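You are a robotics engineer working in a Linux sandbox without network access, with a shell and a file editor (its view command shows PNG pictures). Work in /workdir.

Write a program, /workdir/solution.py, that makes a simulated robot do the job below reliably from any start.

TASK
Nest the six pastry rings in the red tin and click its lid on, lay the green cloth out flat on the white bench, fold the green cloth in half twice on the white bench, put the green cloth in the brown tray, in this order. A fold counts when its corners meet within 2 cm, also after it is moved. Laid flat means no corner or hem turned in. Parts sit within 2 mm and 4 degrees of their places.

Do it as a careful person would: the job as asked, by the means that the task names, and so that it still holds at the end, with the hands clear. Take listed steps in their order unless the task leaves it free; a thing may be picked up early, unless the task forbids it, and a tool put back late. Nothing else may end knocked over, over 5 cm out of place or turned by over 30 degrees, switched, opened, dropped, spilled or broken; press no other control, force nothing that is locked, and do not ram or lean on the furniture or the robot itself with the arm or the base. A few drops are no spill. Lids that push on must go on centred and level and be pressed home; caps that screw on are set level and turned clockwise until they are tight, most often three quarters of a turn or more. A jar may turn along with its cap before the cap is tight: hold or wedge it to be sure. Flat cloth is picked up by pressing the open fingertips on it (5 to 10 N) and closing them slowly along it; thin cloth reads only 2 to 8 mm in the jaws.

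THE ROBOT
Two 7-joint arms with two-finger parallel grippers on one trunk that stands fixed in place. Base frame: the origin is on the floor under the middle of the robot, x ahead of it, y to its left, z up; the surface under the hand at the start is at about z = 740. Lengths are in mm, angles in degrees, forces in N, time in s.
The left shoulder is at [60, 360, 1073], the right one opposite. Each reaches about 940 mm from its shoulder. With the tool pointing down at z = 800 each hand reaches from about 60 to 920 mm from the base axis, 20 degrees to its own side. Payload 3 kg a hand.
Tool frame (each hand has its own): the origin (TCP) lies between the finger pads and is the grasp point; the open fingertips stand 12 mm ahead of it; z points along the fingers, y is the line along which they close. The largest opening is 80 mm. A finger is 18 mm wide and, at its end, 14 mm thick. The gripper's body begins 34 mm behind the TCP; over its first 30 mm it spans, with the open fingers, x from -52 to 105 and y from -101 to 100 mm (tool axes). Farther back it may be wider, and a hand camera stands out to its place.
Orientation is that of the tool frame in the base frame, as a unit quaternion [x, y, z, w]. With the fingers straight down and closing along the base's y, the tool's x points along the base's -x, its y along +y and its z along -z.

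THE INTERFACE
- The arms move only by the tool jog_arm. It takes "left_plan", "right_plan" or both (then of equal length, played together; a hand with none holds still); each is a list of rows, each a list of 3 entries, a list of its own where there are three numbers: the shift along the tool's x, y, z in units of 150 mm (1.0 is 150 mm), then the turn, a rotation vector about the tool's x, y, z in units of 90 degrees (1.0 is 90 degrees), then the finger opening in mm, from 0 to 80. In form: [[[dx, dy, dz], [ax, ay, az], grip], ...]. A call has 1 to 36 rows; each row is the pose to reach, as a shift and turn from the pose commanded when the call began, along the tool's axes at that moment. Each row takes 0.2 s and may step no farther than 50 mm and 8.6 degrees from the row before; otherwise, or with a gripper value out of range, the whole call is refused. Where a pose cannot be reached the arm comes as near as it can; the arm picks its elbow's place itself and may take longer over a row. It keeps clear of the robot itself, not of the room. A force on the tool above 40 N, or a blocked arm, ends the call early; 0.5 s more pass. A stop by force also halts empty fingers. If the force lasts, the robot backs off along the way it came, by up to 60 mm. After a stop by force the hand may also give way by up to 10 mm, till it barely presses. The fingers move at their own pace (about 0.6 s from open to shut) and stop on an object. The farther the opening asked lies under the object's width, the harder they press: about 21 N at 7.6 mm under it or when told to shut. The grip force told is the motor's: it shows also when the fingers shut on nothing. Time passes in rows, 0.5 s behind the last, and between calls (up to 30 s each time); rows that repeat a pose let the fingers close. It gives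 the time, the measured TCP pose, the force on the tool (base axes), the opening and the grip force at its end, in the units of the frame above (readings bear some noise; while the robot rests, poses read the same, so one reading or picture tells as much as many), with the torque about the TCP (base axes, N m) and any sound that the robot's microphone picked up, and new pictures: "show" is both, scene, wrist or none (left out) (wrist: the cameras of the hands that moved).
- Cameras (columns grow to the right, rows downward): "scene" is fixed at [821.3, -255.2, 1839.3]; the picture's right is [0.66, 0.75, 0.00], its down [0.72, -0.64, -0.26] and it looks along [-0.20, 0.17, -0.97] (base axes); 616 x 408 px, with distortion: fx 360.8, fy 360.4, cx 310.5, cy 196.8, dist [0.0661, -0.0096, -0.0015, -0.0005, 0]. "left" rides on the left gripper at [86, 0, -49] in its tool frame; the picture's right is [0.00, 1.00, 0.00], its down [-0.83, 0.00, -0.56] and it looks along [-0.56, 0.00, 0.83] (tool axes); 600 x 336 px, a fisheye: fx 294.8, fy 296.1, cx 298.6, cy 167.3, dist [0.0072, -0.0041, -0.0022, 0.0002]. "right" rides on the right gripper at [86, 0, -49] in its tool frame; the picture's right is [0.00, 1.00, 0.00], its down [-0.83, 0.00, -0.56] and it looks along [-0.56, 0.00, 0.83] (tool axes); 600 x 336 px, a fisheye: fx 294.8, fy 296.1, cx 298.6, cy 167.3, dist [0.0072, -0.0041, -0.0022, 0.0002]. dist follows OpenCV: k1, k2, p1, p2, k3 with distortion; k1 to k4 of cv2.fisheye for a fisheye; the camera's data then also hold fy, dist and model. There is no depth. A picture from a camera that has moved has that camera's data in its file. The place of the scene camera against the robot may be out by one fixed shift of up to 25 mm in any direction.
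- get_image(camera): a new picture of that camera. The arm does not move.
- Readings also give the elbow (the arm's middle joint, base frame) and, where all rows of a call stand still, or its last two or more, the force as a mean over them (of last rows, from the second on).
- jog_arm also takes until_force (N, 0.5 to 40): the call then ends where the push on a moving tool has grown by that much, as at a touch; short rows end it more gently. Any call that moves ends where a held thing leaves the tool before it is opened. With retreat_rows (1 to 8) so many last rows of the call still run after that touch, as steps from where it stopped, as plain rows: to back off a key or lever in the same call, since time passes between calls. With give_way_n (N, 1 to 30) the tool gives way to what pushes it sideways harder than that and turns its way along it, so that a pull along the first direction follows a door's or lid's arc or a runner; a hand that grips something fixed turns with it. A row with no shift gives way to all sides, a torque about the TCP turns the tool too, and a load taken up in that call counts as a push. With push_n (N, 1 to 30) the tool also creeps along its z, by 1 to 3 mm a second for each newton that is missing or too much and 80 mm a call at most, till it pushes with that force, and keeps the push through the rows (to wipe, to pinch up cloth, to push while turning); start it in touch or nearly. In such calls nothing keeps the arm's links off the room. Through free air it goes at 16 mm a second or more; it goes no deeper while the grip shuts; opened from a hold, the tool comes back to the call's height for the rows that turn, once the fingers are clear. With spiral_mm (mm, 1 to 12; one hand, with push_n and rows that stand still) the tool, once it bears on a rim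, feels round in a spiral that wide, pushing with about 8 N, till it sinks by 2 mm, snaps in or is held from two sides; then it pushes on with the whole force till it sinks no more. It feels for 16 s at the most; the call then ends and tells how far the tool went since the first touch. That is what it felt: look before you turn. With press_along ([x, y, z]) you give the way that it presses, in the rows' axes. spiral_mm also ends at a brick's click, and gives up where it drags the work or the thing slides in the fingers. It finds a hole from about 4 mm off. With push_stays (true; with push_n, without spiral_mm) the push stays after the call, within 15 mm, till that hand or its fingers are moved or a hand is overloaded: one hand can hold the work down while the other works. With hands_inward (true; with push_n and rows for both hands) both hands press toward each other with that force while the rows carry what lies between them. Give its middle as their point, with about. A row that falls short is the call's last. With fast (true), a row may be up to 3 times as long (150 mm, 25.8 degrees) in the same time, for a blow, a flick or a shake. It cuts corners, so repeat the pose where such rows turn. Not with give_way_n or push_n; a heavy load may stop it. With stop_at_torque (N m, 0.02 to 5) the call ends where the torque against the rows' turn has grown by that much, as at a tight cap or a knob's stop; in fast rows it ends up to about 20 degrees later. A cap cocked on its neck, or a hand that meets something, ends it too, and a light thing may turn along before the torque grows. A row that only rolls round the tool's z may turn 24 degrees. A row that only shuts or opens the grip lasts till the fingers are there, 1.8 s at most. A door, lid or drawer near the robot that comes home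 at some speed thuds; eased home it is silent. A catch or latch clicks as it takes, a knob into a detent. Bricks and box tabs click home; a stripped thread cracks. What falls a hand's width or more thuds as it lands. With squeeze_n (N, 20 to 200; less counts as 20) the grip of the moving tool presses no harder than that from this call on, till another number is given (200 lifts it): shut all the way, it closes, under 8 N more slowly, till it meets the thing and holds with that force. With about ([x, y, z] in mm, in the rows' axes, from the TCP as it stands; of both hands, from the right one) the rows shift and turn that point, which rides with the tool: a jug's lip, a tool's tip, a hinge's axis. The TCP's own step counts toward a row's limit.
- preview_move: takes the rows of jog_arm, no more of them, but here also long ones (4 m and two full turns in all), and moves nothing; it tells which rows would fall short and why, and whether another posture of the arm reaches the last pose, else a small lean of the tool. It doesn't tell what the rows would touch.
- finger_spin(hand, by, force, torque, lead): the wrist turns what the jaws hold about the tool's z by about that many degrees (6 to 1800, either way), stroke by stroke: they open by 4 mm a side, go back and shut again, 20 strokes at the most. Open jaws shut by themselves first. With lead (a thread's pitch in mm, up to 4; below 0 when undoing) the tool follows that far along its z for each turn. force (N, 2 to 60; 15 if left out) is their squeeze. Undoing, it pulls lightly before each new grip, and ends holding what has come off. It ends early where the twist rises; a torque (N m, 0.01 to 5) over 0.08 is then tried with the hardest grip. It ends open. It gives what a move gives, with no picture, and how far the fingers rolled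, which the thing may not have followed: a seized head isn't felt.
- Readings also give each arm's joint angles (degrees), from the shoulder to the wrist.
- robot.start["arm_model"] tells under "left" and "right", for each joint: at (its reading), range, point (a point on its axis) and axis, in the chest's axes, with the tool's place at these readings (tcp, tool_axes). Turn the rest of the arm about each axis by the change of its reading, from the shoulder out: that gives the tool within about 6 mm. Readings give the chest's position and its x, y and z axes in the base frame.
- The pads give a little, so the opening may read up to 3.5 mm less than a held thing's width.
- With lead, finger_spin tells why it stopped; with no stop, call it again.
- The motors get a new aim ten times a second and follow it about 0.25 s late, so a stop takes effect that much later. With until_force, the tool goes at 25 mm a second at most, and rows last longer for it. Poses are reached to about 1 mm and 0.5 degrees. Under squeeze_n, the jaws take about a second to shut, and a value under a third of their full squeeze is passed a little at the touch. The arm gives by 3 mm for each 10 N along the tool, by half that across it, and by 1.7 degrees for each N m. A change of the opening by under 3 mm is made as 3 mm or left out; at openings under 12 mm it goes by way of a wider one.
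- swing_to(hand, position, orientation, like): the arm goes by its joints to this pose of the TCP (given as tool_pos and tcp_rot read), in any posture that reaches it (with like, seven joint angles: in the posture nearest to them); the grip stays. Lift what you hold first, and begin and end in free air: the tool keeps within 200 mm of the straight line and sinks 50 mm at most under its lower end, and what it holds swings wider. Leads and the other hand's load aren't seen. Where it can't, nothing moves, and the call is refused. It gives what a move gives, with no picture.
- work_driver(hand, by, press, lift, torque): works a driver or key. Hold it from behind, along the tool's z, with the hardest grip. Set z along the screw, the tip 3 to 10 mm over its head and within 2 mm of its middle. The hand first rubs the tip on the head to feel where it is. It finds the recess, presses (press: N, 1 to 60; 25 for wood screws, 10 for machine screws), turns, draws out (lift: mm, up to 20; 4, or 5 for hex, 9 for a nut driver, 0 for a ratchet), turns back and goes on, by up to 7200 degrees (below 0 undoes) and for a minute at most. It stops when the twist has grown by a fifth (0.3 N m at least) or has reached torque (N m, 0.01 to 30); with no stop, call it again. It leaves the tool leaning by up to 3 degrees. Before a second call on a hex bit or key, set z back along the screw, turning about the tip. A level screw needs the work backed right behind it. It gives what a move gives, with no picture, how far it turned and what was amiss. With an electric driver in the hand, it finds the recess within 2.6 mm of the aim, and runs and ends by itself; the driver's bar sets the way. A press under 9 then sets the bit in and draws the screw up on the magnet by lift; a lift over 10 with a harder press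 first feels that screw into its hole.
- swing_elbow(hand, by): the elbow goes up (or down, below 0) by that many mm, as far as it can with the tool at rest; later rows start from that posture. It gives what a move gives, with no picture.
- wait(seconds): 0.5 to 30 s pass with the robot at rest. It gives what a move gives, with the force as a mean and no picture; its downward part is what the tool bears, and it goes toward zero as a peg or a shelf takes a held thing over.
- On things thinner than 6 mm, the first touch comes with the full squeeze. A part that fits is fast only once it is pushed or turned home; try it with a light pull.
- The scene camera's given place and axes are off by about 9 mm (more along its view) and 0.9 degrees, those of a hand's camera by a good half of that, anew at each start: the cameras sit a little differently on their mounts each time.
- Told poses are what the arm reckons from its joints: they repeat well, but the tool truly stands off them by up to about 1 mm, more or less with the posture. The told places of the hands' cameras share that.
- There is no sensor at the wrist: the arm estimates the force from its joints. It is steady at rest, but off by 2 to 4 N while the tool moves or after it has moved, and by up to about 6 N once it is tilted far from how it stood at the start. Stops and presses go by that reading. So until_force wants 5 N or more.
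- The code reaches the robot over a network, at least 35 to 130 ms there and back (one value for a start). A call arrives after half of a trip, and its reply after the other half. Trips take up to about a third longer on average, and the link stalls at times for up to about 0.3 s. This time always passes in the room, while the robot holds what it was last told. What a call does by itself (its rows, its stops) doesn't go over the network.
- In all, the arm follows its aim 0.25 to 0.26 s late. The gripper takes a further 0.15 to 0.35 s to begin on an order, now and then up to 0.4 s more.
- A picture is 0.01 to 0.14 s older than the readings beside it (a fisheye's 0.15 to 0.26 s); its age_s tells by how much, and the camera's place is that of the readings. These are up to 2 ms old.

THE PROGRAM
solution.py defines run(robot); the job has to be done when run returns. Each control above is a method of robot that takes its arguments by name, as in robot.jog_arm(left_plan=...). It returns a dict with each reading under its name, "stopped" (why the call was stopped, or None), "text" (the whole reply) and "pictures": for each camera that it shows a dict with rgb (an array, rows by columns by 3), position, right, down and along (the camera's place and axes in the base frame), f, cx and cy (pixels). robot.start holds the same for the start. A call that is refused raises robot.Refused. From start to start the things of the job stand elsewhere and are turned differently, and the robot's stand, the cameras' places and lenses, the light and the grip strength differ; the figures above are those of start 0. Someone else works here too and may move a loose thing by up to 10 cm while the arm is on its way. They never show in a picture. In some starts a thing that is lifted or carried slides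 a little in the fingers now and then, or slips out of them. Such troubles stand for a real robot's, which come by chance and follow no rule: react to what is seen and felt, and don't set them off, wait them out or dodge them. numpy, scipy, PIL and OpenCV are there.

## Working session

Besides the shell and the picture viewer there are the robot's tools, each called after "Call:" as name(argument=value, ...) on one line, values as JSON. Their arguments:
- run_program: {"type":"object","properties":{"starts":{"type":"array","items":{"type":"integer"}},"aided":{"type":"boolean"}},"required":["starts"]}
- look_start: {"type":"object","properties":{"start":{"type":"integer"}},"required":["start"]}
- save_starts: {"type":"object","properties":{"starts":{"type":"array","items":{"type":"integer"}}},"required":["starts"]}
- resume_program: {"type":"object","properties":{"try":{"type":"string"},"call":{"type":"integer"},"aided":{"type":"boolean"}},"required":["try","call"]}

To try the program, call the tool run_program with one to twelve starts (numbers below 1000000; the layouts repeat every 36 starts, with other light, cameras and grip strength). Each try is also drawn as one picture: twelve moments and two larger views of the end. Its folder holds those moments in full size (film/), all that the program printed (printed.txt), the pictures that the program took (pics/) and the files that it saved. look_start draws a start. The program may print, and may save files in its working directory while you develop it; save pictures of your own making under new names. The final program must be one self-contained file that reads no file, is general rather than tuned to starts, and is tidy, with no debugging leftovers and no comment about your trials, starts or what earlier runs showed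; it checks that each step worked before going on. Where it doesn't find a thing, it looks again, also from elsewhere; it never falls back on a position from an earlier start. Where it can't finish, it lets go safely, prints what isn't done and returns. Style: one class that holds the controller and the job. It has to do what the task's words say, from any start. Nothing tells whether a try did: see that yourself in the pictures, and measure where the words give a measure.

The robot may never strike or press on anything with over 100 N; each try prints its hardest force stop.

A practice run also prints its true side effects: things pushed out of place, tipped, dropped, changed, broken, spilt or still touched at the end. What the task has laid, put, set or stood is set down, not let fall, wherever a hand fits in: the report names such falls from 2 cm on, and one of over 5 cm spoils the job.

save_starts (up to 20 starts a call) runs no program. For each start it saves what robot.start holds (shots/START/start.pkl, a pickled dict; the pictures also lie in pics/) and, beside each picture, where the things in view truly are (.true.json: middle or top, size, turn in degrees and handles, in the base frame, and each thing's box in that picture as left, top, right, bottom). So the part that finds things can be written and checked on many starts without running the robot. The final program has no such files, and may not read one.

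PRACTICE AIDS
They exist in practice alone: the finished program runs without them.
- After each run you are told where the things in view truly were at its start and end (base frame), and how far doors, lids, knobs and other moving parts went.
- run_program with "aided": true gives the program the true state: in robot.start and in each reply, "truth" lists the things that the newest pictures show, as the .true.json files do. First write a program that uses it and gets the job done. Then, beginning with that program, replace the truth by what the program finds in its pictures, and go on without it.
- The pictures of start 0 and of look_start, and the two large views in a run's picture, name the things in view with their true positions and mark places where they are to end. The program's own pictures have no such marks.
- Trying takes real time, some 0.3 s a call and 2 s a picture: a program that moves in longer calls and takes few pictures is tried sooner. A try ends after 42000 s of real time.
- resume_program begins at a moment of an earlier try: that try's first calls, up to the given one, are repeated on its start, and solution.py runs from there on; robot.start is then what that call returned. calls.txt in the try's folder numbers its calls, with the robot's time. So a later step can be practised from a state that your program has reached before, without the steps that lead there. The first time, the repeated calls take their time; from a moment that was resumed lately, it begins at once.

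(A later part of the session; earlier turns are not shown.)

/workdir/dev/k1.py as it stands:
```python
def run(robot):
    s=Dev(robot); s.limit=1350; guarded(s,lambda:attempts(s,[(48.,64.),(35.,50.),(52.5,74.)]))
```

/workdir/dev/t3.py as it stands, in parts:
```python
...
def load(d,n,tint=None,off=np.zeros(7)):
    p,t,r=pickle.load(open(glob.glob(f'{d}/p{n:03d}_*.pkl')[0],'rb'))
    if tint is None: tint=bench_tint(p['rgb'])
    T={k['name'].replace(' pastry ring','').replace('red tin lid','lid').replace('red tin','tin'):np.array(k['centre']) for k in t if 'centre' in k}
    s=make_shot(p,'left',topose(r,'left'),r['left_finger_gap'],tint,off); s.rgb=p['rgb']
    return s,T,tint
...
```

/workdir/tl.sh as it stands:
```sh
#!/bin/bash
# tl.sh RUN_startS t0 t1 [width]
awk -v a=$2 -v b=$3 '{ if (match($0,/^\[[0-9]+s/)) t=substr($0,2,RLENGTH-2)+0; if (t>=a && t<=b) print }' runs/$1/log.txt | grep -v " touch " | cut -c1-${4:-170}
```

```bash
cd /workdir; ./tl.sh 112_start110 1610 1660 200; echo; grep -n "not where" runs/112_start110/log.txt | cut -c1-150; ./tl.sh 112_start110 985 1025 200; echo;  ./tl.sh 112_start133 690 742 200; cat rc.py
```

```text
[1614s p163] MARK inspect -1 1 est 0 P 1.00 true 0 xy 0 err [[1,-1,1]]
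[1614s p163] plan 0 178 226
[1636s p165] pinch left [513.  -59.  755.   -2.1  -8.   -0.8] Fz 9 gap 3.7 right [819.6 -75.3 754.9 177.8   8.3   0.2] Fz 10 gap 3.2
[1636s p166]   pinched L[500,342,6] T-L[-10,-425,-5] l[847,324,1] t-l[-5,-416,3] nn 425 top 28
[1642s p168] fold_over FAILED the corners of the cloth are not where they should be
[1642s p168] MARK REDO the corners of the cloth are not where they should be
[1645s p168]   ! left hand out of reach, approached as far as the arm can: row 4 (row 4: the arm would meet the other arm; short by 30.0 mm and 2.0 degrees)
[1648s p168] put_down 
[1658s p169] cloth_outline area 96 (471,-171 a87 b4) (811,-173 a95 b5) (810,98 a94 b2) (469,109 a84 b2)
      mid [640.4 -34.3] ax -1 L [340.1 341.2] B [270.5 280.4] rough 16 blunt 4
      own [[815,-169,744],[497,-136,744],[467,107,748],[811,100,741]] nn 269 all 444 open 0.55 top 787
[1658s p169] choose_edge none

77:[632s p80] fold_over FAILED the corners of the cloth are not where they should be
78:[632s p80] MARK REDO the corners of the cloth are not where they should be
278:[1642s p168] fold_over FAILED the corners of the cloth are not where they should be
279:[1642s p168] MARK REDO the corners of the cloth are not where they should be
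[990s p112]   released L[456,120,0] T-L[-7,-141,7] l[802,105,1] t-l[-2,-125,9] nn 141 top 18
[1003s p113]   ironed L[458,117,1] T-L[-7,-138,6] l[807,98,1] t-l[-4,-114,8] nn 138 top 17
[1017s p114]   ironed L[460,113,1] T-L[-9,-138,6] l[809,93,1] t-l[-4,-112,7] nn 138 top 18
[1017s p114] fold_over 
[1017s p115] MARK fold1 L[460,113,1] T-L[-9,-138,6] l[809,93,1] t-l[-4,-112,7] nn 138 top 18
[1018s p115]   ! left hand out of reach, approached as far as the arm can: row 2 (row 2: the arm would meet the other arm; short by 21.0 mm and 0.0 degrees)
[1019s p115]   ! left hand out of reach, approached as far as the arm can: row 1 (row 1: the arm would meet the other arm; short by 20.0 mm and 0.0 degrees)

[712s p76] pinch left [417.7 -82.4 754.8  -6.6  -8.4  -0.7] Fz 12 gap 2.6 right [ 706.9 -123.3  755.1  173.2   -7.7   -0. ] Fz 10 gap 8.1
[712s p77]   pinched L[430,315,7] T-L[-28,-420,8] l[779,271,2] t-l[-55,-418,-1] nn 422 top 31
[723s p81]   ! right hand out of reach, approached as far as the arm can: row 2 (row 2: joint 1, 2 at its end (1 is at the shoulder); short by 14.0 mm and 0.0 degrees)
[723s p81] fold_over FAILED the hands were held up
[723s p81] MARK REDO the hands were held up
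[726s p81] put_down 
[733s p81]   ! right hand out of reach, approached as far as the arm can: row 12 (row 12: joint 1 at its end (1 is at the shoulder); short by 11.0 mm and 7.0 degrees)
[733s p82] cloth_outline area 83 (356,-88 a85 b5) (718,-81 a89 b2) (731,129 a95 b2) (382,159 a87 b1) (355,65 a148 b12)
      mid [546.5  29.4] ax -2 L [362. 350.] B [210.6 248.1] rough 17 blunt 2
      own [[382,164,748],[729,135,742],[694,-21,744],[364,15,759]] nn 160 all 385 open 0.51 top 767
[734s p82]   ! right hand out of reach, approached as far as the arm can: row 1 (row 1: joint 1 at its end (1 is at the shoulder); short by 8.0 mm and 6.0 degrees)
[734s p83] cloth_outline area 84 (356,-88 a85 b5) (718,-89 a85 b2) (730,131 a91 b3) (382,159 a86 b2) (354,65 a149 b10)
      mid [546.7  28.4] ax -2 L [362.6 349.8] B [220.  248.8] rough 17 blunt 3
      own [[382,164,748],[729,135,742],[694,-21,744],[364,15,759]] nn 160 all 385 open 0.51 top 767
[735s p83]   ! right hand out of reach, approached as far as the arm can: row 1 (row 1: joint 1 at its end (1 is at the shoulder); short by 5.0 mm and 4.0 degrees)
[735s p84] cloth_outline area 85 (356,-89 a86 b5) (719,-102 a78 b1) (730,131 a93 b2) (382,159 a86 b2) (354,66 a147 b11)
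      mid [546.8  24.8] ax -3 L [363.4 349.3] B [233.6 248.9] rough 19 blunt 2
      own [[382,164,748],[729,135,742],[694,-21,744],[364,15,759]] nn 160 all 385 open 0.51 top 767
[736s p84]   ! right hand out of reach, approached as far as the arm can: row 1 (row 1: joint 1 at its end (1 is at the shoulder); short by 9.0 mm and 7.0 degrees)
[736s p85] cloth_outline area 86 (356,-89 a86 b5) (720,-109 a76 b4) (730,130 a94 b2) (382,159 a87 b2) (354,65 a149 b10)
      mid [547.1  22.9] ax -4 L [364.4 349.3] B [239.7 248.9] rough 18 blunt 4
      own [[382,164,748],[729,135,742],[694,-21,744],[364,15,759]] nn 160 all 385 open 0.51 top 767
[736s p85] choose_edge none
[739s p85]   ! the right forearm leant on something, up to 37 N
[739s p85]   ! hardest press of base, trunk or arm so far: 32 N
[739s p85]   ! stopped in row 12 (right hand): the arm was blocked; the commanded pose is now the measured one
[741s p85]   ! the right forearm leant on something, up to 47 N
[741s p85]   ! hardest press of base, trunk or arm so far: 37 N
[741s p85]   ! stopped in row 2 (right hand): the arm was blocked; the commanded pose is now the measured one
import pickle,glob,numpy as np
np.set_printoptions(precision=0,suppress=True,linewidth=200)
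def recs(run):
    out={}
    for f in sorted(glob.glob(f'/workdir/runs/{run}_*/rec.pkl')):
        with open(f,'rb') as h:
            while True:
                try: r=pickle.load(h)
                except EOFError: break
                out.setdefault((f.split('/')[-2],r['cycle']),[]).append(r)
    return out
def I(v): return str(np.round(v).astype(int).tolist()).replace(' ','')
```

```bash
cd /workdir; python3 -c "
import pickle,numpy as np
s=pickle.load(open('shots/10/start.pkl','rb'))
for h in ('left','right'):
    m=s['arm_model'][h]; print(h,m['range']); print(np.round(m['point']).tolist()); print(np.round(m['axis'],2).tolist())
"; for r in 100 106 107 112; do echo run $r; grep -h "  !" runs/${r}_start*/log.txt | grep -c "meet the other"; grep "  !" runs/${r}_start*/log.txt | grep  "at its end\|leant" | cut -c1-190 | head -8;  grep -h "fold_over" runs/${r}_start*/log.txt | cut -d' ' -f3- | sort | uniq -c; done; diff <(sed -n 1,200p dev/src_107/70_fold.py) /dev/null | head -120; grep -n "def iron" -A14 dev/src_107/60_cloth.py;  grep -n "def rub" -A30 dev/src_107/60_cloth.py
```

```text
left [[-164.0, 164.0], [-99.0, 99.0], [-164.0, 164.0], [6.0, 174.0], [-164.0, 164.0], [-33.0, 179.0], [-209.0, 119.0]]
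[[60.0, 360.0, 0.0], [60.0, 360.0, 0.0], [-43.0, 367.0, 299.0], [34.0, 355.0, 326.0], [381.0, 306.0, 148.0], [381.0, 306.0, 148.0], [469.0, 295.0, 41.0]]
[[0.0, 0.0, -1.0], [0.07, 1.0, 0.0], [0.32, -0.02, -0.95], [0.15, 0.99, 0.03], [-0.77, 0.1, 0.63], [0.13, 0.99, 0.0], [-0.0, -0.0, 1.0]]
right [[-164.0, 164.0], [-99.0, 99.0], [-164.0, 164.0], [6.0, 174.0], [-164.0, 164.0], [-33.0, 179.0], [-209.0, 119.0]]
[[60.0, -360.0, 0.0], [60.0, -360.0, 0.0], [158.0, -331.0, 299.0], [230.0, -302.0, 273.0], [594.0, -160.0, 228.0], [594.0, -160.0, 228.0], [676.0, -128.0, 122.0]]
[[0.0, 0.0, 1.0], [-0.29, 0.96, 0.0], [0.31, 0.09, 0.95], [-0.36, 0.93, 0.03], [0.88, 0.35, -0.32], [-0.37, 0.93, 0.0], [0.0, 0.0, -1.0]]
run 100
1486
runs/100_start11/log.txt:[1210s p86]   ! right hand out of reach, approached as far as the arm can: row 1 (row 1: joint 1 at its end (1 is at the shoulder); short by 27.0 mm and 3.0 degrees)
runs/100_start11/log.txt:[1212s p87]   ! right hand out of reach, approached as far as the arm can: row 1 (row 1: joint 1 at its end (1 is at the shoulder); short by 30.0 mm and 3.0 degrees)
runs/100_start11/log.txt:[1213s p88]   ! right hand out of reach, approached as far as the arm can: row 1 (row 1: joint 1 at its end (1 is at the shoulder); short by 30.0 mm and 3.0 degrees)
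runs/100_start11/log.txt:[1216s p89]   ! right hand out of reach, approached as far as the arm can: row 9 (row 9: joint 1, 7 at its end (1 is at the shoulder); short by 14.0 mm and 3.0 degre
runs/100_start11/log.txt:[1222s p89]   ! right hand out of reach, approached as far as the arm can: row 1 (row 1: joint 1, 7 at its end (1 is at the shoulder); short by 14.0 mm and 4.0 degre
runs/100_start11/log.txt:[1224s p91]   ! right hand out of reach, approached as far as the arm can: row 1 (row 1: joint 1, 7 at its end (1 is at the shoulder); short by 14.0 mm and 4.0 degre
runs/100_start11/log.txt:[1224s p91]   ! right hand out of reach, approached as far as the arm can: row 1 (row 1: joint 1, 7 at its end (1 is at the shoulder); short by 19.0 mm and 4.0 degre
runs/100_start11/log.txt:[1226s p91]   ! right hand out of reach, approached as far as the arm can: row 1 (row 1: joint 1, 7 at its end (1 is at the shoulder); short by 13.0 mm and 4.0 degre
run 106
0
      2 fold_over 
run 107
18
runs/107_start87/log.txt:[722s p81]   ! the left wrist leant on something, up to 9 N
     18 fold_over 
      2 fold_over FAILED the hands did not get to the cloth
      6 fold_over FAILED the hands were held up
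run 112
14
runs/112_start133/log.txt:[723s p81]   ! right hand out of reach, approached as far as the arm can: row 2 (row 2: joint 1, 2 at its end (1 is at the shoulder); short by 14.0 mm and 0.0 degre
runs/112_start133/log.txt:[733s p81]   ! right hand out of reach, approached as far as the arm can: row 12 (row 12: joint 1 at its end (1 is at the shoulder); short by 11.0 mm and 7.0 degree
runs/112_start133/log.txt:[734s p82]   ! right hand out of reach, approached as far as the arm can: row 1 (row 1: joint 1 at its end (1 is at the shoulder); short by 8.0 mm and 6.0 degrees)
runs/112_start133/log.txt:[735s p83]   ! right hand out of reach, approached as far as the arm can: row 1 (row 1: joint 1 at its end (1 is at the shoulder); short by 5.0 mm and 4.0 degrees)
runs/112_start133/log.txt:[736s p84]   ! right hand out of reach, approached as far as the arm can: row 1 (row 1: joint 1 at its end (1 is at the shoulder); short by 9.0 mm and 7.0 degrees)
runs/112_start133/log.txt:[739s p85]   ! the right forearm leant on something, up to 37 N
runs/112_start133/log.txt:[741s p85]   ! the right forearm leant on something, up to 47 N
runs/112_start133/log.txt:[746s p85]   ! the right forearm leant on something, up to 55 N
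     24 fold_over 
      2 fold_over FAILED the corners of the cloth are not where they should be
      2 fold_over FAILED the hands were held up
1,155d0
< 
<     # ------------------------------------------------------------ folding and stowing the cloth
< 
<     def hem_poses(self, fold, tips, forward, inside=22.0):
<         """Poses on the bench that close square to a hem, so far on from its corners and so far inside them."""
<         return {hand: pose_at(tips[hand] + forward * fold.onward + inside * inward(fold.line, hand, 90),
<                               PRESS_Z, fold.line - 90 - SIDE[hand] * 90, fold.tilts[hand]) for hand in HANDS}
< 
<     def plan_fold(self, points, number):
<         """The corners that are taken for a fold, and those onto which they go; None if out of reach.
< 
<         The first fold goes to the left.  Its hem is drawn nearer as the cloth is lifted, and its upper
<         layer is set a little toward the robot, as that will take the shorter way round the second fold.
<         """
<         line, way = (90.0, -1) if number else (180.0, 1)
<         taken, base = (side_corners(points, line, side) for side in (way, -way))
<         onward = unit(sum(base[hand] - taken[hand] for hand in HANDS))
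<         line += wrap(heading(way * onward) + 90 - line)
<         drawn = 0 if number else max(0, base[RIGHT][1] - HEM_Y + 0.8 * max(0, base[RIGHT][0] - 775))
<         fold = SimpleNamespace(
<             number=number, line=line, way=way, onward=onward, taken=taken, tilts=dict.fromkeys(HANDS, 0),
<             base={hand: base[hand] - drawn * onward for hand in HANDS}, aside=(0 if number else 6) * direction(line))
<         for hand in HANDS:
<             for fold.tilts[hand] in (-8, 0, 8, 16, -16, 24, -24, 30):
<                 poses = [self.hem_poses(fold, *place)[hand] for place in ((taken, RIDGE), (fold.base, -50))]
<                 if self.is_free(poses[0][:2]) and min(self.slack(hand, pose) for pose in poses) > 3:
<                     break
<             else:
<                 return None
<         return fold
< 
<     def seen_corners(self, fold, shots, tips, way, reach):
<         """Where pictures show the rear (1) or front (-1) corners; those on the first crease stand higher."""
<         found = {}
<         for hand, shot in shots.items():
<             with suppress(Failed):
<                 found[hand] = corner_near(shot, tips[hand], inward(fold.line, hand, 90 - 45 * way), reach,
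<                                           BENCH_Z + (8 if fold.number and hand == RIGHT else 3)).square
<         if not found:
<             raise Failed("the corners of the cloth are not where they should be")
<         shift = np.mean([found[hand] - tips[hand] for hand in found], axis=0)
<         return {hand: found.get(hand, tips[hand] + shift) for hand in HANDS}
< 
<     def fold_over(self, points, number):
<         """Pinches up a ridge along one hem, turns that half over like a page, and irons the hem open."""
<         fold = self.plan_fold(points, number)
<         if fold is None:
<             raise Failed("the cloth is out of reach")
<         shots = self.hover(self.hem_poses(fold, fold.taken, RIDGE), points, RIDGE_OPENING)
<         taken, base = self.seen_corners(fold, shots, fold.taken, fold.way, 25), fold.base
<         self.pinch(self.hem_poses(fold, taken, RIDGE), dict.fromkeys(HANDS, fold.onward))
<         held = {hand: self.pose(hand)[:2] for hand in HANDS}
<         flap = np.mean([(held[hand] - taken[hand]) @ fold.onward for hand in HANDS]) + CURLS[number]
< 
<         def ends(short):
<             """The hands' poses, as far apart as they are, when the hem would come so far short of its goal."""
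<             shift = sum(base[hand] - taken[hand] for hand in HANDS) / 2 + fold.aside
<             places = {hand: held[hand] + shift for hand in HANDS}
<             return {hand: self.hem_poses(fold, places, (base[hand] - places[hand]) @ fold.onward - flap - short, -1)[hand]
<                     for hand in HANDS}
< 
<         for steps, reach in PAGE_TURNS[number]:
<             self.check_hold(HANDS, self.move({hand: [shifted(ends(short)[hand], height * UP) for short, height in steps]
<                                               for hand in HANDS}, speed=80, dwell=3))
<             if reach:
<                 shots = {hand: self.shoot(hand) for hand in HANDS[:2 - number]}
<                 base = self.seen_corners(fold, shots, base, -fold.way, reach)
<         self.fingers(HANDS, 15, 30, 40, 40)
<         self.lift_hands(HANDS, 50)
<         for behind in (50, 5):
<             self.iron(self.hem_poses(fold, base, -flap - behind, 26), fold.onward)
<         self.cloth = sum(base.values()) / 2 - (BREADTH if number else LENGTH) / 4 * fold.onward
< 
<     def fold_cloth(self):
<         """Spreads the cloth and folds it twice, anew if a fold turns out badly; gives its outline."""
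<         folds = 0
<         while self.state["clock"] < PATIENCE + 200:
<             try:
<                 points = self.see_cloth() if folds else self.spread()
<                 if folds and not lies_folded(points, folds):
<                     folds = 0
<                 elif folds == 2:
<                     return points
<                 else:
<                     self.fold_over(points, folds)
<                     folds += 1
<             except Failed:
<                 if self.state["clock"] > PATIENCE:
<                     raise
<                 self.put_down()
<         raise Failed("the folds do not come out even")
< 
<     def scoop(self, tip, line):
<         """With the right hand, pins the folded cloth near its closed corner and pushes the far crease up against the pin."""
<         back, opening, pitches = direction(line + 90), 46.0, (4.0, 15.0)
< 
<         def pin(pose, gap):
<             return pose[:3] + tool_axes(pose) @ [0, max(gap, 4) / 2, TIP]
< 
<         def over(tip):
<             return pose_at(tip + (SCOOP_PIN[0] - opening / 2) * back + SCOOP_PIN[1] * direction(line), PRESS_Z, line)
< 
<         self.grip[RIGHT] = opening
<         shot = self.look_from(RIGHT, self.lean(RIGHT, raised(over(tip), 840)))
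<         tip = corner_near(shot, tip, inward(line, RIGHT, 135), 30, BENCH_Z + 8).tip
<         self.touch_down({RIGHT: turned(over(tip), direction(line), pitches[0])})
<         here, plan = self.pose(RIGHT), []
<         gaps = [opening] * 3 + [*np.linspace(opening, 0, 13), 0.0, 0.0]
<         for gap, before in zip(gaps, [opening] + gaps):
<             pose = turned(here, direction(line), np.interp(gap, [6, opening], pitches[::-1]) - pitches[0])
<             plan.append(self.rows(RIGHT, [shifted(pose, pin(here, opening) - pin(pose, before))])[0][:2] + [float(gap)])
<         self.jog({RIGHT: plan}, push_n=10)
<         self.grip[RIGHT] = 0.0
<         self.check_hold([RIGHT], not self.state["stopped"])
< 
<     def draw_in(self, points):
<         """Takes the folded cloth at its closed corner, where all layers hang together, and draws it over the tray's rim."""
<         self.scoop(*far_right_corner(points))
<         start = self.pose(RIGHT)[:2]
184:    def iron(self, poses, way):
185-        """Unrolls a flap: at each pose one finger pins the cloth while the other, a little raised, strokes this way."""
186-        poses = {hand: turned(pose, across(way), -1.5) for hand, pose in poses.items()}
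187-        self.grip.update(dict.fromkeys(poses, 0.0))
188-        self.move({hand: [raised(pose, PRESS_Z + 48)] for hand, pose in poses.items()}, speed=150, dwell=2)
189-        self.touch_down(poses)
190-        self.rub(dict.fromkeys(poses, 80.0), dict.fromkeys(poses, -way), 10.0)
191-        self.lift_hands(poses, 40)
192-
193-    def smooth_corners(self):
194-        """Lets go of two corners and strokes them outward."""
195-        poses = {hand: shifted(self.pinch_pose(hand, self.pose(hand)[:2], self.pose(hand)[3]), UP) for hand in HANDS}
196-        self.move({hand: [shifted(pose, 6 * UP), pose] for hand, pose in poses.items()}, speed=20)
197-        self.fingers(HANDS, 16, 32, 48, 48)
198-        self.move({hand: [shifted(pose, -14 * direction(pose[3]))] for hand, pose in poses.items()}, speed=30)
73:    def rub(self, openings, ways=None, force=7.5):
74-        """Presses the fingertips on the cloth and takes them slowly along it to these openings.
75-
76-        Given a level direction for each, the hands follow it by half of what their fingers close,
77-        so that the rest of the cloth stays where it is.
78-        """
79-        def plan(hand):
80-            now = min(self.gap(hand), 80)
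81-            gaps = [self.grip[hand]] * 3 + [*np.linspace(now, openings[hand], count)] + [openings[hand]] * 2
82-            way = np.r_[ways[hand] if ways else (0, 0), 0] @ tool_axes(self.pose(hand)) / 300
83-            least = 0 if openings[hand] else 4
84-            return [[(way * (max(now, least) - max(before, least))).tolist(), [0, 0, 0], float(gap)]
85-                    for before, gap in zip([now] * 4 + gaps[3:], gaps)]
86-
87-        count = 2 + int(max(abs(self.gap(hand) - openings[hand]) for hand in openings) / (4 if ways else 9))
88-        for push in ({"push_n": force}, {}, {}):        # fingers that jam on the bench go on without the push
89-            self.jog({hand: plan(hand) for hand in openings}, **push)
90-            if not self.state["stopped"]:
91-                break
92-            self.grip.update({hand: min(self.gap(hand), 80) for hand in openings})
93-        self.grip.update(openings)
94-
95-    def touch_down(self, poses):
96-        """From above these poses, sets the open fingertips on the cloth."""
97-        def descend(height, **options):
98-            return self.move({hand: [raised(pose, PRESS_Z + height)] for hand, pose in poses.items()}, **options)
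99-
100-        if not descend(34, speed=150, dwell=2):
101-            raise Failed("the hands did not get to the cloth")
102-        if descend(12, until_force=8):
103-            descend(-4, speed=10, until_force=5)
```

```bash
cd /workdir; for d in runs/106_start* runs/107_start*; do grep -E "released|ironed|MARK fold" $d/log.txt | sed "s/^/${d##*start} /" | sed 's/\[[0-9]*s p[0-9]*\]//' | grep -v MARK | cut -c1-110; done
```

```text
27    ironed L[408,96,4] T-L[-2,-68,2] l[762,91,3] t-l[-12,-59,31] nn 68 top 35
27    ironed L[407,95,4] T-L[2,-11,0] l[763,90,1] t-l[-9,-2,7] nn 12 top 16
27  PROFILE released 28 L[406,91,4] T[0,-11,0] t[92,3,6] l[107,1,4] all 108 top 29
27    ironed L[406,90,3] T[-4,-13,1] t[17,7,-1] l[21,2,18] all 34 top 24
27  PROFILE ironed 32 L[406,90,3] T[-4,-13,1] t[17,7,-1] l[21,2,18] all 34 top 24
27    ironed L[409,89,3] T[-5,-13,0] t[16,7,-1] l[17,5,12] all 31 top 25
27  PROFILE ironed 36 L[409,89,3] T[-5,-13,0] t[16,7,-1] l[17,5,12] all 31 top 25
106    ironed L[491,39,9] T-L[-2,-58,-2] l[840,50,6] t-l[-5,-60,3] nn 60 top 18
106    ironed L[490,35,10] T-L[1,-5,0] l[842,50,5] t-l[-8,-8,7] nn 13 top 15
106    ironed L[484,40,9] T[-5,-9,-4] t[33,-9,23] l[49,-7,19] all 59 top 33
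106    ironed L[486,43,5] T[-5,-11,-2] t[-18,-7,-2] l[-9,-5,2] all 19 top 19
76    ironed L[395,76,11] T-L[2,-59,28] l[743,87,7] t-l[-12,-69,12] nn 71 top 39
76    ironed L[391,75,5] T-L[0,-5,4] l[747,85,6] t-l[-14,-11,7] nn 19 top 13
76    ironed L[386,74,4] T[-4,-8,4] t[23,-14,23] l[58,-3,12] all 63 top 37
76    ironed L[387,75,4] T[-4,-8,2] t[-4,-12,2] l[4,7,12] all 23 top 23
78    ironed L[418,213,2] T-L[-6,-27,-1] l[758,144,12] t-l[-7,-8,-2] nn 28 top 17
78    ironed L[418,209,2] T-L[-7,-27,-1] l[759,143,12] t-l[-6,-9,0] nn 28 top 17
78    ironed L[422,203,2] T[-10,-27,-1] t[-15,-20,1] l[28,-25,38] all 57 top 40
78    ironed L[424,203,1] T[-10,-27,0] t[-15,-20,1] l[-11,-5,4] all 29 top 17
79    ironed L[430,100,10] T-L[-2,-18,-3] l[778,77,1] t-l[-16,-7,5] nn 18 top 16
79    ironed L[428,99,7] T-L[-4,-18,0] l[781,77,1] t-l[-14,-6,6] nn 18 top 16
79    ironed L[420,123,8] T[-11,-15,-2] t[15,-29,36] l[40,-36,38] all 68 top 46
79    ironed L[413,31,-683] T[52,87,-51] t[-8,108,-56] l[-68,31,-37] all 133 top -662
90    ironed L[426,91,7] T-L[4,-53,57] l[774,87,1] t-l[-14,-90,5] nn 91 top 64
90    ironed L[425,89,6] T-L[-14,-17,-5] l[775,86,1] t-l[-14,-5,6] nn 23 top 16
90    ironed L[428,88,3] T[-17,-15,-2] t[-16,-6,3] l[0,-4,23] all 32 top 26
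90    ironed L[431,87,3] T[-17,-15,-2] t[-16,-6,3] l[-14,1,16] all 24 top 22
90    ironed L[444,105,6] T-L[10,-13,7] l[793,98,1] t-l[-7,-20,23] nn 31 top 24
90    ironed L[443,102,6] T-L[5,-11,1] l[795,100,1] t-l[-5,-8,18] nn 20 top 19
90    ironed L[449,103,4] T[1,-15,5] t[2,-7,0] l[64,-6,7] all 65 top 34
90    ironed L[449,100,3] T[1,-14,4] t[2,-3,1] l[13,-2,16] all 21 top 20
92    ironed L[414,92,1] T-L[4,-83,20] l[752,58,1] t-l[5,-72,3] nn 85 top 21
92    ironed L[413,91,1] T-L[8,-14,5] l[755,56,1] t-l[6,9,6] nn 17 top 15
92    ironed L[404,91,1] T[2,-14,4] t[2,2,5] l[50,-12,7] all 52 top 37
92    ironed L[383,86,1] T[1,-15,5] t[-1,2,7] l[27,-26,55] all 67 top 56
92    ironed L[400,89,1] T-L[-2,-64,11] l[735,91,1] t-l[-6,-43,25] nn 65 top 26
92    ironed L[395,85,1] T-L[3,-5,2] l[735,88,1] t-l[3,13,10] nn 17 top 16
92    ironed L[403,87,1] T[-4,-9,2] t[3,2,9] l[32,-10,20] all 40 top 28
92    ironed L[406,87,1] T[-4,-9,2] t[2,2,5] l[25,-9,19] all 34 top 20
95    ironed L[455,73,8] T-L[-4,-33,12] l[799,65,17] t-l[-8,-7,-3] nn 35 top 20
95    ironed L[453,71,6] T-L[-3,-33,12] l[805,66,10] t-l[-10,-8,-1] nn 35 top 18
95    ironed L[479,90,6] T[-15,-30,12] t[1,-18,30] l[14,-30,43] all 54 top 49
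95    ironed L[464,97,7] T[-20,-23,6] t[-14,-7,12] l[12,-29,32] all 45 top 40
```

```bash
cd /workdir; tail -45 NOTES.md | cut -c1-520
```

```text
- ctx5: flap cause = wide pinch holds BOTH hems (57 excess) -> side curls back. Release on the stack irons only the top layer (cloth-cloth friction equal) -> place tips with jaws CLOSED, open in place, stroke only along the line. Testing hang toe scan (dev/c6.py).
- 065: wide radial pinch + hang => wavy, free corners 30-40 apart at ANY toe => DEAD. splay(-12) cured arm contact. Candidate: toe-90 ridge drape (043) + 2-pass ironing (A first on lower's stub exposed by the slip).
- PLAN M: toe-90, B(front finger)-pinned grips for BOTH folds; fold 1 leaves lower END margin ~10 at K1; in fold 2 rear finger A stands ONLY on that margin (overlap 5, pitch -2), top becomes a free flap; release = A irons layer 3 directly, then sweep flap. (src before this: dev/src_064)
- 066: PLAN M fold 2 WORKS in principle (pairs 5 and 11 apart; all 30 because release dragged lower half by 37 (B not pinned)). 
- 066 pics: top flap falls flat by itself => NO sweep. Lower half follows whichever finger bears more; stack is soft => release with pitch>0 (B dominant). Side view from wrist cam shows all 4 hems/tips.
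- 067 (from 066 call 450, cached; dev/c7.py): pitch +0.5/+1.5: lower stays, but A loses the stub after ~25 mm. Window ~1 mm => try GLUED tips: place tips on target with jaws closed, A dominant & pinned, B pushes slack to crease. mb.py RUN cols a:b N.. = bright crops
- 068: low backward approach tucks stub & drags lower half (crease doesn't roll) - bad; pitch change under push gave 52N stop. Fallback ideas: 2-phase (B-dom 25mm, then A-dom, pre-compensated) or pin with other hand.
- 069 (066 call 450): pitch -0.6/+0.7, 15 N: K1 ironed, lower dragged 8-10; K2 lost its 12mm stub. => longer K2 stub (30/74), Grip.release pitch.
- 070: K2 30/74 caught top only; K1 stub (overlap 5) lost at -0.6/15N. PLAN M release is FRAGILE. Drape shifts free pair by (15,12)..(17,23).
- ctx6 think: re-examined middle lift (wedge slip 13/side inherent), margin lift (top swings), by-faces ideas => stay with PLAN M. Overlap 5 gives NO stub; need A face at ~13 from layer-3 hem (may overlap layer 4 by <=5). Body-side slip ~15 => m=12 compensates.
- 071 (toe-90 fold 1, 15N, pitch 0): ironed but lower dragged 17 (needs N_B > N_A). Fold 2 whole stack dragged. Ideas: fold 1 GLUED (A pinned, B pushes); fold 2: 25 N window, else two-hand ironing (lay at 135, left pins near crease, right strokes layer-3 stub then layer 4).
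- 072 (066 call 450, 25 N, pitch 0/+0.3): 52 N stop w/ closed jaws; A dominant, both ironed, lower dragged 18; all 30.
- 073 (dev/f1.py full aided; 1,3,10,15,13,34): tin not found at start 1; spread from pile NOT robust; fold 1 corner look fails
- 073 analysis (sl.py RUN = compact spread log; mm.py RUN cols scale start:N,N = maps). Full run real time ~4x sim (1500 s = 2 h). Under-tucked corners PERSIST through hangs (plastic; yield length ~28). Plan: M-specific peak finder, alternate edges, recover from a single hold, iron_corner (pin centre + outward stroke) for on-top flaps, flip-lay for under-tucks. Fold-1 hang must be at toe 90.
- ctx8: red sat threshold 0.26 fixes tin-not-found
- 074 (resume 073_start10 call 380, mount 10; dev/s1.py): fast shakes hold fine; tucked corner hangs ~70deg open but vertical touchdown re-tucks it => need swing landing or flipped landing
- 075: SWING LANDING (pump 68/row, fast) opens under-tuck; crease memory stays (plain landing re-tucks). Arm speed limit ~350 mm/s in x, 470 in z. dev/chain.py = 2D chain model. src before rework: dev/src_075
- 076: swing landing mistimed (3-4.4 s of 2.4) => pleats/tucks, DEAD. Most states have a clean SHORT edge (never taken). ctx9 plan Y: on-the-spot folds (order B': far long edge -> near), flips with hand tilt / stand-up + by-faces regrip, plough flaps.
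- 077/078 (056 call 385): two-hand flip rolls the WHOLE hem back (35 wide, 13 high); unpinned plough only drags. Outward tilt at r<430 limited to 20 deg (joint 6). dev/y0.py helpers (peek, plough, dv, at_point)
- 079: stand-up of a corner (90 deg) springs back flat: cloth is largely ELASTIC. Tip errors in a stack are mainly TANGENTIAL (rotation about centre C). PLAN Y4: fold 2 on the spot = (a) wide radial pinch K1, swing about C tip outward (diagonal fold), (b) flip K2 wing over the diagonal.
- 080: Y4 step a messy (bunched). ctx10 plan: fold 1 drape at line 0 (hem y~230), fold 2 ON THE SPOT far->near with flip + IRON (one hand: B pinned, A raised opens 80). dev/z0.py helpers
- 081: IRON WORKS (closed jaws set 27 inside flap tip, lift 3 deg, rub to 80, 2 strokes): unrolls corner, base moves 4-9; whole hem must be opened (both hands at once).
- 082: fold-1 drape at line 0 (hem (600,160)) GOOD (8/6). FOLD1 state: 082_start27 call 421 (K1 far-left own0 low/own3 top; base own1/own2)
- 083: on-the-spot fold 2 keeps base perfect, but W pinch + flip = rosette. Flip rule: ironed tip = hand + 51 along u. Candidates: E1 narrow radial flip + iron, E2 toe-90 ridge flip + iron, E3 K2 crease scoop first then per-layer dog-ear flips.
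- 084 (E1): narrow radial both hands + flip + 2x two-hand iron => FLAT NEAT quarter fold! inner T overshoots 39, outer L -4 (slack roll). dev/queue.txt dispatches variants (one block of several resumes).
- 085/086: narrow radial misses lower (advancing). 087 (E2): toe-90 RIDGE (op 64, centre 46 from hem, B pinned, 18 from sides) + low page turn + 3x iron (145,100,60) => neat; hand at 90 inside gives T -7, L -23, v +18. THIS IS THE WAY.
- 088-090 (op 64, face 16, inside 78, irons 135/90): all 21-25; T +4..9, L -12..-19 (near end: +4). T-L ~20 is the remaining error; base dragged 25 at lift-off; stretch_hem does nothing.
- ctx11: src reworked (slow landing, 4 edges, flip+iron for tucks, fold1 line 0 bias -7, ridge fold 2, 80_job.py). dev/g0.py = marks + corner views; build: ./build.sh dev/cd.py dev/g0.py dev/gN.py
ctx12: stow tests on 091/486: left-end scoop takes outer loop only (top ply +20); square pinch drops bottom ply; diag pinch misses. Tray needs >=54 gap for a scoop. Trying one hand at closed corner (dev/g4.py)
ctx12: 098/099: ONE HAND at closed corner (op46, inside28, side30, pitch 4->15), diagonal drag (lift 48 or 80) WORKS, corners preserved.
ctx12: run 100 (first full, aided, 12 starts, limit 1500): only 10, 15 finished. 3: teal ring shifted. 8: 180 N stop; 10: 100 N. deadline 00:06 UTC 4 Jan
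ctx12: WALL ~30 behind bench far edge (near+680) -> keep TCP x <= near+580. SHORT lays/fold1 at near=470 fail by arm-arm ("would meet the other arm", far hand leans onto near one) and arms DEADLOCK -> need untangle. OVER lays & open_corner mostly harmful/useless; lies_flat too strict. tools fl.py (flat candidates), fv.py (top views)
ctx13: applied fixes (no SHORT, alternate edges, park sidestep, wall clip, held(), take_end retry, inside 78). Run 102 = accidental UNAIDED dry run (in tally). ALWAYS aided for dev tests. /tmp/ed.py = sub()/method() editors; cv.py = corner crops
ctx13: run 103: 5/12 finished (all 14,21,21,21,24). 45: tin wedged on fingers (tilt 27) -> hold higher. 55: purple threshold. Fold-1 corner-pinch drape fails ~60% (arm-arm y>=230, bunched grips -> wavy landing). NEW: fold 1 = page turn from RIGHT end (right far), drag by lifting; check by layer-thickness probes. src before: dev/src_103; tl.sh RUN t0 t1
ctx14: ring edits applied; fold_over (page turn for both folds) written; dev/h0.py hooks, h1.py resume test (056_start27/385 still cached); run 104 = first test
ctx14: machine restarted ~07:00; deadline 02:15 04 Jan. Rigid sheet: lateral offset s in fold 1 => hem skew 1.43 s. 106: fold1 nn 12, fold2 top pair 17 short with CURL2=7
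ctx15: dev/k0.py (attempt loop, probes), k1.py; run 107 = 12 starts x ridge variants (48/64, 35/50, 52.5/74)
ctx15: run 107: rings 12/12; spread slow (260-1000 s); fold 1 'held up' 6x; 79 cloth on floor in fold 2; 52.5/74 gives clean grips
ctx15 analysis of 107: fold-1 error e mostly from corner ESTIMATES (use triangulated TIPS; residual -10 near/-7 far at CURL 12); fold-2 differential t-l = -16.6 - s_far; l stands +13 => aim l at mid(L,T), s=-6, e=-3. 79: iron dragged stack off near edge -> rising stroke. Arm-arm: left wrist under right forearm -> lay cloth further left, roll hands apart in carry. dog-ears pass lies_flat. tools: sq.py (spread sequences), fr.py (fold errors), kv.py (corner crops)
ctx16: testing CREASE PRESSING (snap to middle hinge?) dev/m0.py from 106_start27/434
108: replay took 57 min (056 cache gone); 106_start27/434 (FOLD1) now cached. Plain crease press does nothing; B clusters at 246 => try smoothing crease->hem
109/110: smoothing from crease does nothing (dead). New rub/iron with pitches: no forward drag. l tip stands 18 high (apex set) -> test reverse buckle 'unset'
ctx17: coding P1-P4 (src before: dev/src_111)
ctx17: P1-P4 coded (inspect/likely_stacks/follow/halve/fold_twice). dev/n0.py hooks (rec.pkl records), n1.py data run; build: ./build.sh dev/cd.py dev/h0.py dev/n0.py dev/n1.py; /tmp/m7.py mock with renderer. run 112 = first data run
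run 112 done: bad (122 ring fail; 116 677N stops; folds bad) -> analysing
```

```bash
cd /workdir; grep -n "CURLS\|RIDGE" dev/src_107/10_head.py dev/k0.py dev/k1.py; cat fr.py; python3 fr.py 2>&1 | cut -c1-220 | head -40; grep -h "variant\|ridge" runs/107_start*/log.txt | head -30
```

```text
dev/src_107/10_head.py:45:RIDGE, RIDGE_OPENING = 48.0, 64.0   # a ridge for a fold is pinched up so far from the hem, with this opening
dev/src_107/10_head.py:46:CURLS = (12.0, 3.0)         # for each fold, what the cloth's curl below the fingers adds when it is ironed open
dev/k0.py:21:    global RIDGE,RIDGE_OPENING
dev/k0.py:26:            RIDGE,RIDGE_OPENING=variants[k[n]%len(variants)]; mark(s,'variant',n,RIDGE,RIDGE_OPENING)
import sys,re,glob,numpy as np
np.set_printoptions(precision=0,suppress=True,sign='+',formatter={'float':lambda v:f'{v:+3.0f}'})
def nums(s): return np.array([float(v) for v in re.findall(r'-?\d+\.?\d*',s)])
def cs(l):
    g=lambda k:nums(re.search(r'(?<![-\w])'+k+r'\[(.*?)\]',l)[1])
    L=g('L')
    if 'T-L' in l: lo=g('l'); return dict(L=L,T=L+g('T-L'),l=lo,t=lo+g('t-l'))
    return dict(L=L,T=L+g('T'),t=L+g('t'),l=L+g('l'))
for n in '01':
 for d in sorted(sum((glob.glob(f'runs/{r}*') for r in sys.argv[1:]),[])):
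  for blk in open(d+'/log.txt').read().split('] plan ')[1:]:
    if blk[0]!=n: continue
    m=re.search(r'MARK fold.*|fold_over FAILED',blk)
    if not m or 'FAIL' in m[0]: continue
    blk=blk[:m.end()]; E=[(nums(a).reshape(2,2),cs(b)) for a,b in re.findall(r'  ends (.*) gaps (.*)',blk)]; F=cs(m[0])
    P=re.findall(r'pinch left \[(.*?)\].*?gap ([\d.]+) right \[(.*?)\].*gap ([\d.]+)',blk)[-1]; held=np.array([nums(P[0])[:2],nums(P[2])[:2]])
    tk,c0=E[0]; b,c1=E[-1]
    if n=='0':
        T0=np.array([c0['T'],c0['t']]); B0=np.array([c0['L'],c0['l']]); B=np.array([c1['L'],c1['l']]); B2=np.array([F['L'],F['l']]); T2=np.array([F['T'],F['t']])
        print(d[-3:],'seen-true taken x',(tk-T0[:,:2])[:,0],'y',(tk-T0[:,:2])[:,1],'z',T0[:,2],'flap',(held-T0[:,:2])[:,1],'base x',(b-B[:,:2])[:,0],'y',(b-B[:,:2])[:,1],'len',np.linalg.norm((B0-T0)[:,:2],axis=1)-490,'skew',np.array([T0[0,1]-T0[1,1],B[0,1]-B[1,1]]),'drag',(B2-B)[:,1],'=> x',(T2-B2)[:,0],'y',(T2-B2)[:,1])
    else:
        print(d[-3:],'seen-l',tk[0]-c0['l'][:2],'seen-t',tk[0]-c0['t'][:2],'held-l',held[0]-c0['l'][:2],'flaps',(tk-held)[:,0],'base-L',b[0]-c1['L'][:2],'drag',(F['L']-c1['L'])[:2],'=> T',F['T']-F['L'],'t',F['t']-F['L'],'l',F['l']-F['L'])
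[834s p71] MARK variant 0 48.0 64.0
[919s p89] MARK variant 1 48.0 64.0
[1223s p116] MARK variant 0 35.0 50.0
[797s p68] MARK variant 0 48.0 64.0
[1217s p86] MARK variant 0 52.5 74.0
[1304s p104] MARK variant 1 52.5 74.0
[710s p66] MARK variant 0 35.0 50.0
[1333s p105] MARK variant 0 52.5 74.0
[1286s p98] MARK variant 0 35.0 50.0
[1365s p116] MARK variant 1 52.5 74.0
[609s p72] MARK variant 0 52.5 74.0
[701s p90] MARK variant 1 52.5 74.0
[913s p84] MARK variant 0 48.0 64.0
[685s p73] MARK variant 0 52.5 74.0
[713s p80] MARK variant 0 48.0 64.0
[605s p64] MARK variant 0 52.5 74.0
[692s p82] MARK variant 1 35.0 50.0
[1034s p110] MARK variant 0 48.0 64.0
[1124s p128] MARK variant 1 52.5 74.0
[737s p76] MARK variant 0 52.5 74.0
[828s p94] MARK variant 1 52.5 74.0
[1284s p126] MARK variant 0 48.0 64.0
[1374s p144] MARK variant 1 48.0 64.0
[911s p83] MARK variant 0 52.5 74.0
[997s p101] MARK variant 1 52.5 74.0
[1292s p103] MARK variant 0 35.0 50.0
```

```bash
cd /workdir; sed -n 150,334p src/20_cloth_vision.py
```

```text
    """From the middle of the twice folded cloth, which lies along this line, to where it is held."""
    return (BREADTH / 4 - SCOOP_PIN[0] + 5) * direction(line - 90) - (LENGTH / 4 - SCOOP_PIN[1]) * direction(line)


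def corner_at(points, xy, way):
    """The corner of an outline near a place that leads about this way into it, or else its blunt end there."""
    corners = [corner for corner in find_corners(points)
               if corner.angle < 112 and corner.inward @ way > 0.6 and np.linalg.norm(corner.tip - xy) < 45]
    if corners:
        return min(corners, key=lambda corner: np.linalg.norm(corner.tip - xy))
    depth = next((depth for depth in range(-20, 200, 2) if depth_in(points, xy + depth * way) > 0), 200)
    return SimpleNamespace(tip=xy + (depth - 6) * way, inward=way, flaw=15 + abs(depth) / 2)


def edge_between(points, corners):
    """An edge of the cloth with a corner for each hand; its way is -1 if the cloth lies ahead of its line, else 1."""
    left, right = sorted(corners, key=lambda corner: -corner.tip[1])
    return SimpleNamespace(
        corners={LEFT: left, RIGHT: right}, flaw=left.flaw + right.flaw,
        length=np.linalg.norm(left.tip - right.tip), line=heading(left.tip - right.tip),
        way=np.sign(cross(left.tip - right.tip, points.mean(axis=0) - right.tip)))


def long_edges(points):
    """The long edges of a cloth that lies nearly open."""
    box = fit_rectangle(points, snap=0).corners
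    ways = unit(unit(np.roll(box, 1, axis=0) - box) + unit(np.roll(box, -1, axis=0) - box))
    corners = [corner_at(points, xy, way) for xy, way in zip(box, ways)]
    return [edge_between(points, corners[:2]), edge_between(points, corners[2:])]


def turned_corners(points, least):
    """Of a cloth that lies open otherwise, the corners of which at least this much is turned in or up."""
    rectangle = fit_rectangle(points)
    if area(points) < 0.86 * LENGTH * BREADTH or rectangle.lengths.min() < LENGTH - 45:
        return []
    return [SimpleNamespace(tip=tip, way=unit(tip - fold), size=np.linalg.norm(tip - fold))
            for tip, fold in zip(rectangle.corners, nearest(points, rectangle.corners))
            if np.linalg.norm(tip - fold) > least and depth_in(points, tip) < 0]


def crossing_edges(points):
    """The long edges of a cloth that lies folded along its diagonal.

    Each runs from one of two peaks, past the notch between them, to the farther end of the fold.
    """
    hull = cv2.convexHull(points.astype(np.float32))[:, 0].astype(float)
    ends = np.array(max(combinations(hull, 2), key=lambda pair: np.linalg.norm(pair[1] - pair[0])))
    along = unit(ends[1] - ends[0])
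    runs, heights = (points - ends.mean(axis=0)) @ along, np.abs(cross(along, points - ends[0]))
    depths = np.array([depth_in(hull, xy) for xy in points]) * (heights > 110) * (np.abs(runs) < 110)
    notch, edges = np.argmax(depths), []
    for end, side in ((ends[0], 1), (ends[1], -1)):
        tall = heights * (side * (runs - runs[notch]) >= 0 if depths[notch] > 8 else 1)
        peak = points[tall > tall.max() - 4].mean(axis=0)
        inner = points[np.linalg.norm(points - end, axis=1) < 60].mean(axis=0)
        edge = edge_between(points, [corner_at(points, peak, unit(unit(ends - peak).sum(axis=0))),
                                     corner_at(points, end, unit(inner - end))])
        edge.notch, edge.onward = points[notch], unit(unit(end - points[notch]) + unit(points[notch] - peak))
        if tall.max() > 150 and edge.length > 380:
            edges.append(edge)
    return edges


def seam_contrast(shot, start, along):
    """How dark a line a picture shows on the cloth, from near a place on in about this direction."""
    steps, offsets = np.arange(0, 90, 2.0), np.arange(-22, 22.1, 1.0)
    contrasts = []
    for angle in np.arange(-12, 12.1, 1.5) + heading(along):
        xy = start + steps[:, None, None] * direction(angle) + offsets[:, None] * across(direction(angle))
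        pixels = project(shot, np.dstack([xy, np.full(xy.shape[:2], BENCH_Z + 4)]))
        light = np.log(sample(shot.grey, pixels) + 1)
        cloth = sample(colour_mask(shot, "cloth") * shot.visible, pixels) > 0.9
        darkness = (light[:, :-8] + light[:, 8:]) / 2 - light[:, 4:-4]
        contrasts.append((darkness * cloth[:, :-8] * cloth[:, 8:]).mean(axis=0).max())
    return max(contrasts)


def has_moved(shot, points):
    """Whether a picture shows cloth well outside an earlier outline."""
    mask = colour_map([shot], "cloth")[0] & colour_map([shot], "cloth", BENCH_Z + 24)[0]
    around = np.zeros_like(mask)
    cv2.circle(around, tuple(int(v) for v in to_cells(shot.pose)), int(260 / CELL), 1, -1)
    cv2.fillPoly(around, [to_cells(points).astype(np.int32)], 0)
    return cv2.morphologyEx(mask & around, cv2.MORPH_OPEN, disc(7)).sum() * CELL ** 2 > 1200


# ---------------------------------------------------------------- corners of the cloth from close by

def corner_near(shot, xy, way, reach, z=BENCH_Z + 5):
    """The corner near a place that leads about this way into the cloth, as a picture shows it on the level z.

    It comes with a fine grid of places along its hems, and with the cloth and the light on that grid.
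    """
    points = border(colour_map([shot], "cloth", z)[0])
    tips = [corner.tip for corner in ([] if points is None else find_corners(points))
            if corner.inward @ way > 0.85 and np.linalg.norm(corner.tip - xy) < reach]
    steps, hems = np.arange(-20, 64, 0.5), [direction(heading(way) + turn) for turn in (-45, 45)]
    places = nearest(np.array(tips or [xy]), xy) + steps[:, None, None] * hems[0] + steps[:, None] * hems[1]
    pixels = project(shot, np.dstack([places, np.full(places.shape[:2], z)]))
    cloth = (sample(colour_mask(shot, "cloth") * shot.visible, pixels) > 0.5).astype(np.uint8)
    cloth = cv2.morphologyEx(cloth, cv2.MORPH_OPEN, disc(3))
    if not tips or not cloth.any():
        raise Failed("a corner of the cloth is not where it should be")
    return SimpleNamespace(eye=shot.eye, z=z, way=way, tip=apex(places[cloth > 0], way),
                           places=places, cloth=cloth, light=np.log(sample(shot.grey, pixels) + 2))


def apex(points, way):
    """The tip of a wedge, a little blunter than a corner and open this way, that just holds some points."""
    normals = np.array([direction(heading(way) + turn) for turn in (-32, 32)]).T
    return (points @ normals).min(axis=-2) @ np.linalg.inv(normals)


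def as_seen(corner, tips):
    """Where points in space appear on the level on which a corner is seen."""
    return corner.eye[:2] + (tips - corner.eye)[..., :2] * (corner.z - corner.eye[2]) / (tips - corner.eye)[..., 2:]


def drift(corner, tips):
    """How far a stack of tips has slid along the bench, to judge by a corner's outline."""
    return np.r_[corner.tip - apex(as_seen(corner, tips), corner.way), 0.0]


def hem_strength(light, cloth):
    """How clearly a hem runs on down the rows from each cell of a corner's grid; above 1, one does."""
    inner = cv2.erode(cloth, disc(7)).astype(np.float32)
    detail = (light - blurred(light * inner, 4) / (blurred(inner, 4) + 1e-6)) * inner
    slopes = np.gradient(blurred(detail, 1), axis=1), np.gradient(blurred(cloth.astype(np.float32), 2), axis=1)
    seam = rim = 0
    for lean in np.tan(np.radians(np.arange(-25, 26, 5))):
        halves = np.zeros((2, 61, 61), np.float32)
        for half, run in zip(halves, (np.arange(1, 15), np.arange(15, 30))):
            half[30 + run, 30 + np.round(run * lean).astype(int)] = 1 / len(run)
        shades, edges = ([cv2.filter2D(slope, -1, half) for half in halves] for slope in slopes)
        seam = np.maximum(seam, np.maximum(np.minimum(*shades), -np.maximum(*shades)))
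        rim = np.maximum(rim, np.minimum(*edges))
    strength = np.maximum(seam / (4 * np.median(seam[cloth > 0]) + 0.004), rim / 0.11)
    return cv2.dilate(strength.astype(np.float32), disc(7))


def visible_tips(corner):
    """The places at a corner from which two hems run on."""
    excess = np.minimum(hem_strength(corner.light, corner.cloth), hem_strength(corner.light.T, corner.cloth.T).T) - 1
    count, labels = cv2.connectedComponents((excess > 0).astype(np.uint8))
    return np.array([np.average(corner.places[labels == i], axis=0, weights=excess[labels == i])
                     for i in range(1, count)] or [corner.tip])


def likely_stacks(corners, expected):
    """Stacks of tips, lowest first, that agree with several views of a corner and, where hidden, with what is expected.

    The stack as a whole, its upper half and each tip may be off, and the tips may stand up.
    """
    random, count, layers = np.random.default_rng(0), 150000, np.arange(len(expected))[:, None]

    def scatter(*shape):
        return random.standard_t(4, (count, *shape))

    upper, top = layers >= len(layers) // 2, layers == len(layers) - 1
    stacks = np.dstack([expected[:, :2] + 2.5 * scatter(1, 2) + 6 * upper * scatter(1, 2) + 2 * scatter(len(layers), 2),
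                        BENCH_Z + np.cumsum(1 + (1.5 + 5 * top) * np.abs(scatter(len(layers), 1)), axis=1)])
    weights = np.ones(count)
    for corner in corners:
        seen = as_seen(corner, stacks)
        misses = np.linalg.norm(seen[:, :, None] - visible_tips(corner), axis=-1)
        errors = np.c_[(apex(seen, corner.way) - corner.tip) / 2.5, misses.min(axis=1) / 4, misses[:, -1].min(axis=1) / 4]
        weights /= (1 + errors ** 2).prod(axis=1)
    return stacks[random.choice(count, 400, p=weights / weights.sum())]


def stacked(base, taken, onward, aside, creeps):
    """The stack of tips that results when one is turned over this way and set on another, or a little aside."""
    upper = (taken - taken.mean(axis=0))[::-1, :2]
    upper += base.mean(axis=0)[:2] + aside - 2 * np.outer(upper @ onward, onward)
    return np.c_[np.vstack([base[:, :2], upper]) + np.outer(creeps, onward), np.full(len(creeps), BENCH_Z + 5)]


def breadth_of(stacks):
    """How far apart the farthest two tips of each stack are."""
    return np.linalg.norm(stacks[..., None, :] - stacks[..., None, :, :], axis=-1).max(axis=(-1, -2))


# ---------------------------------------------------------------- the bench and the tray in pictures
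```

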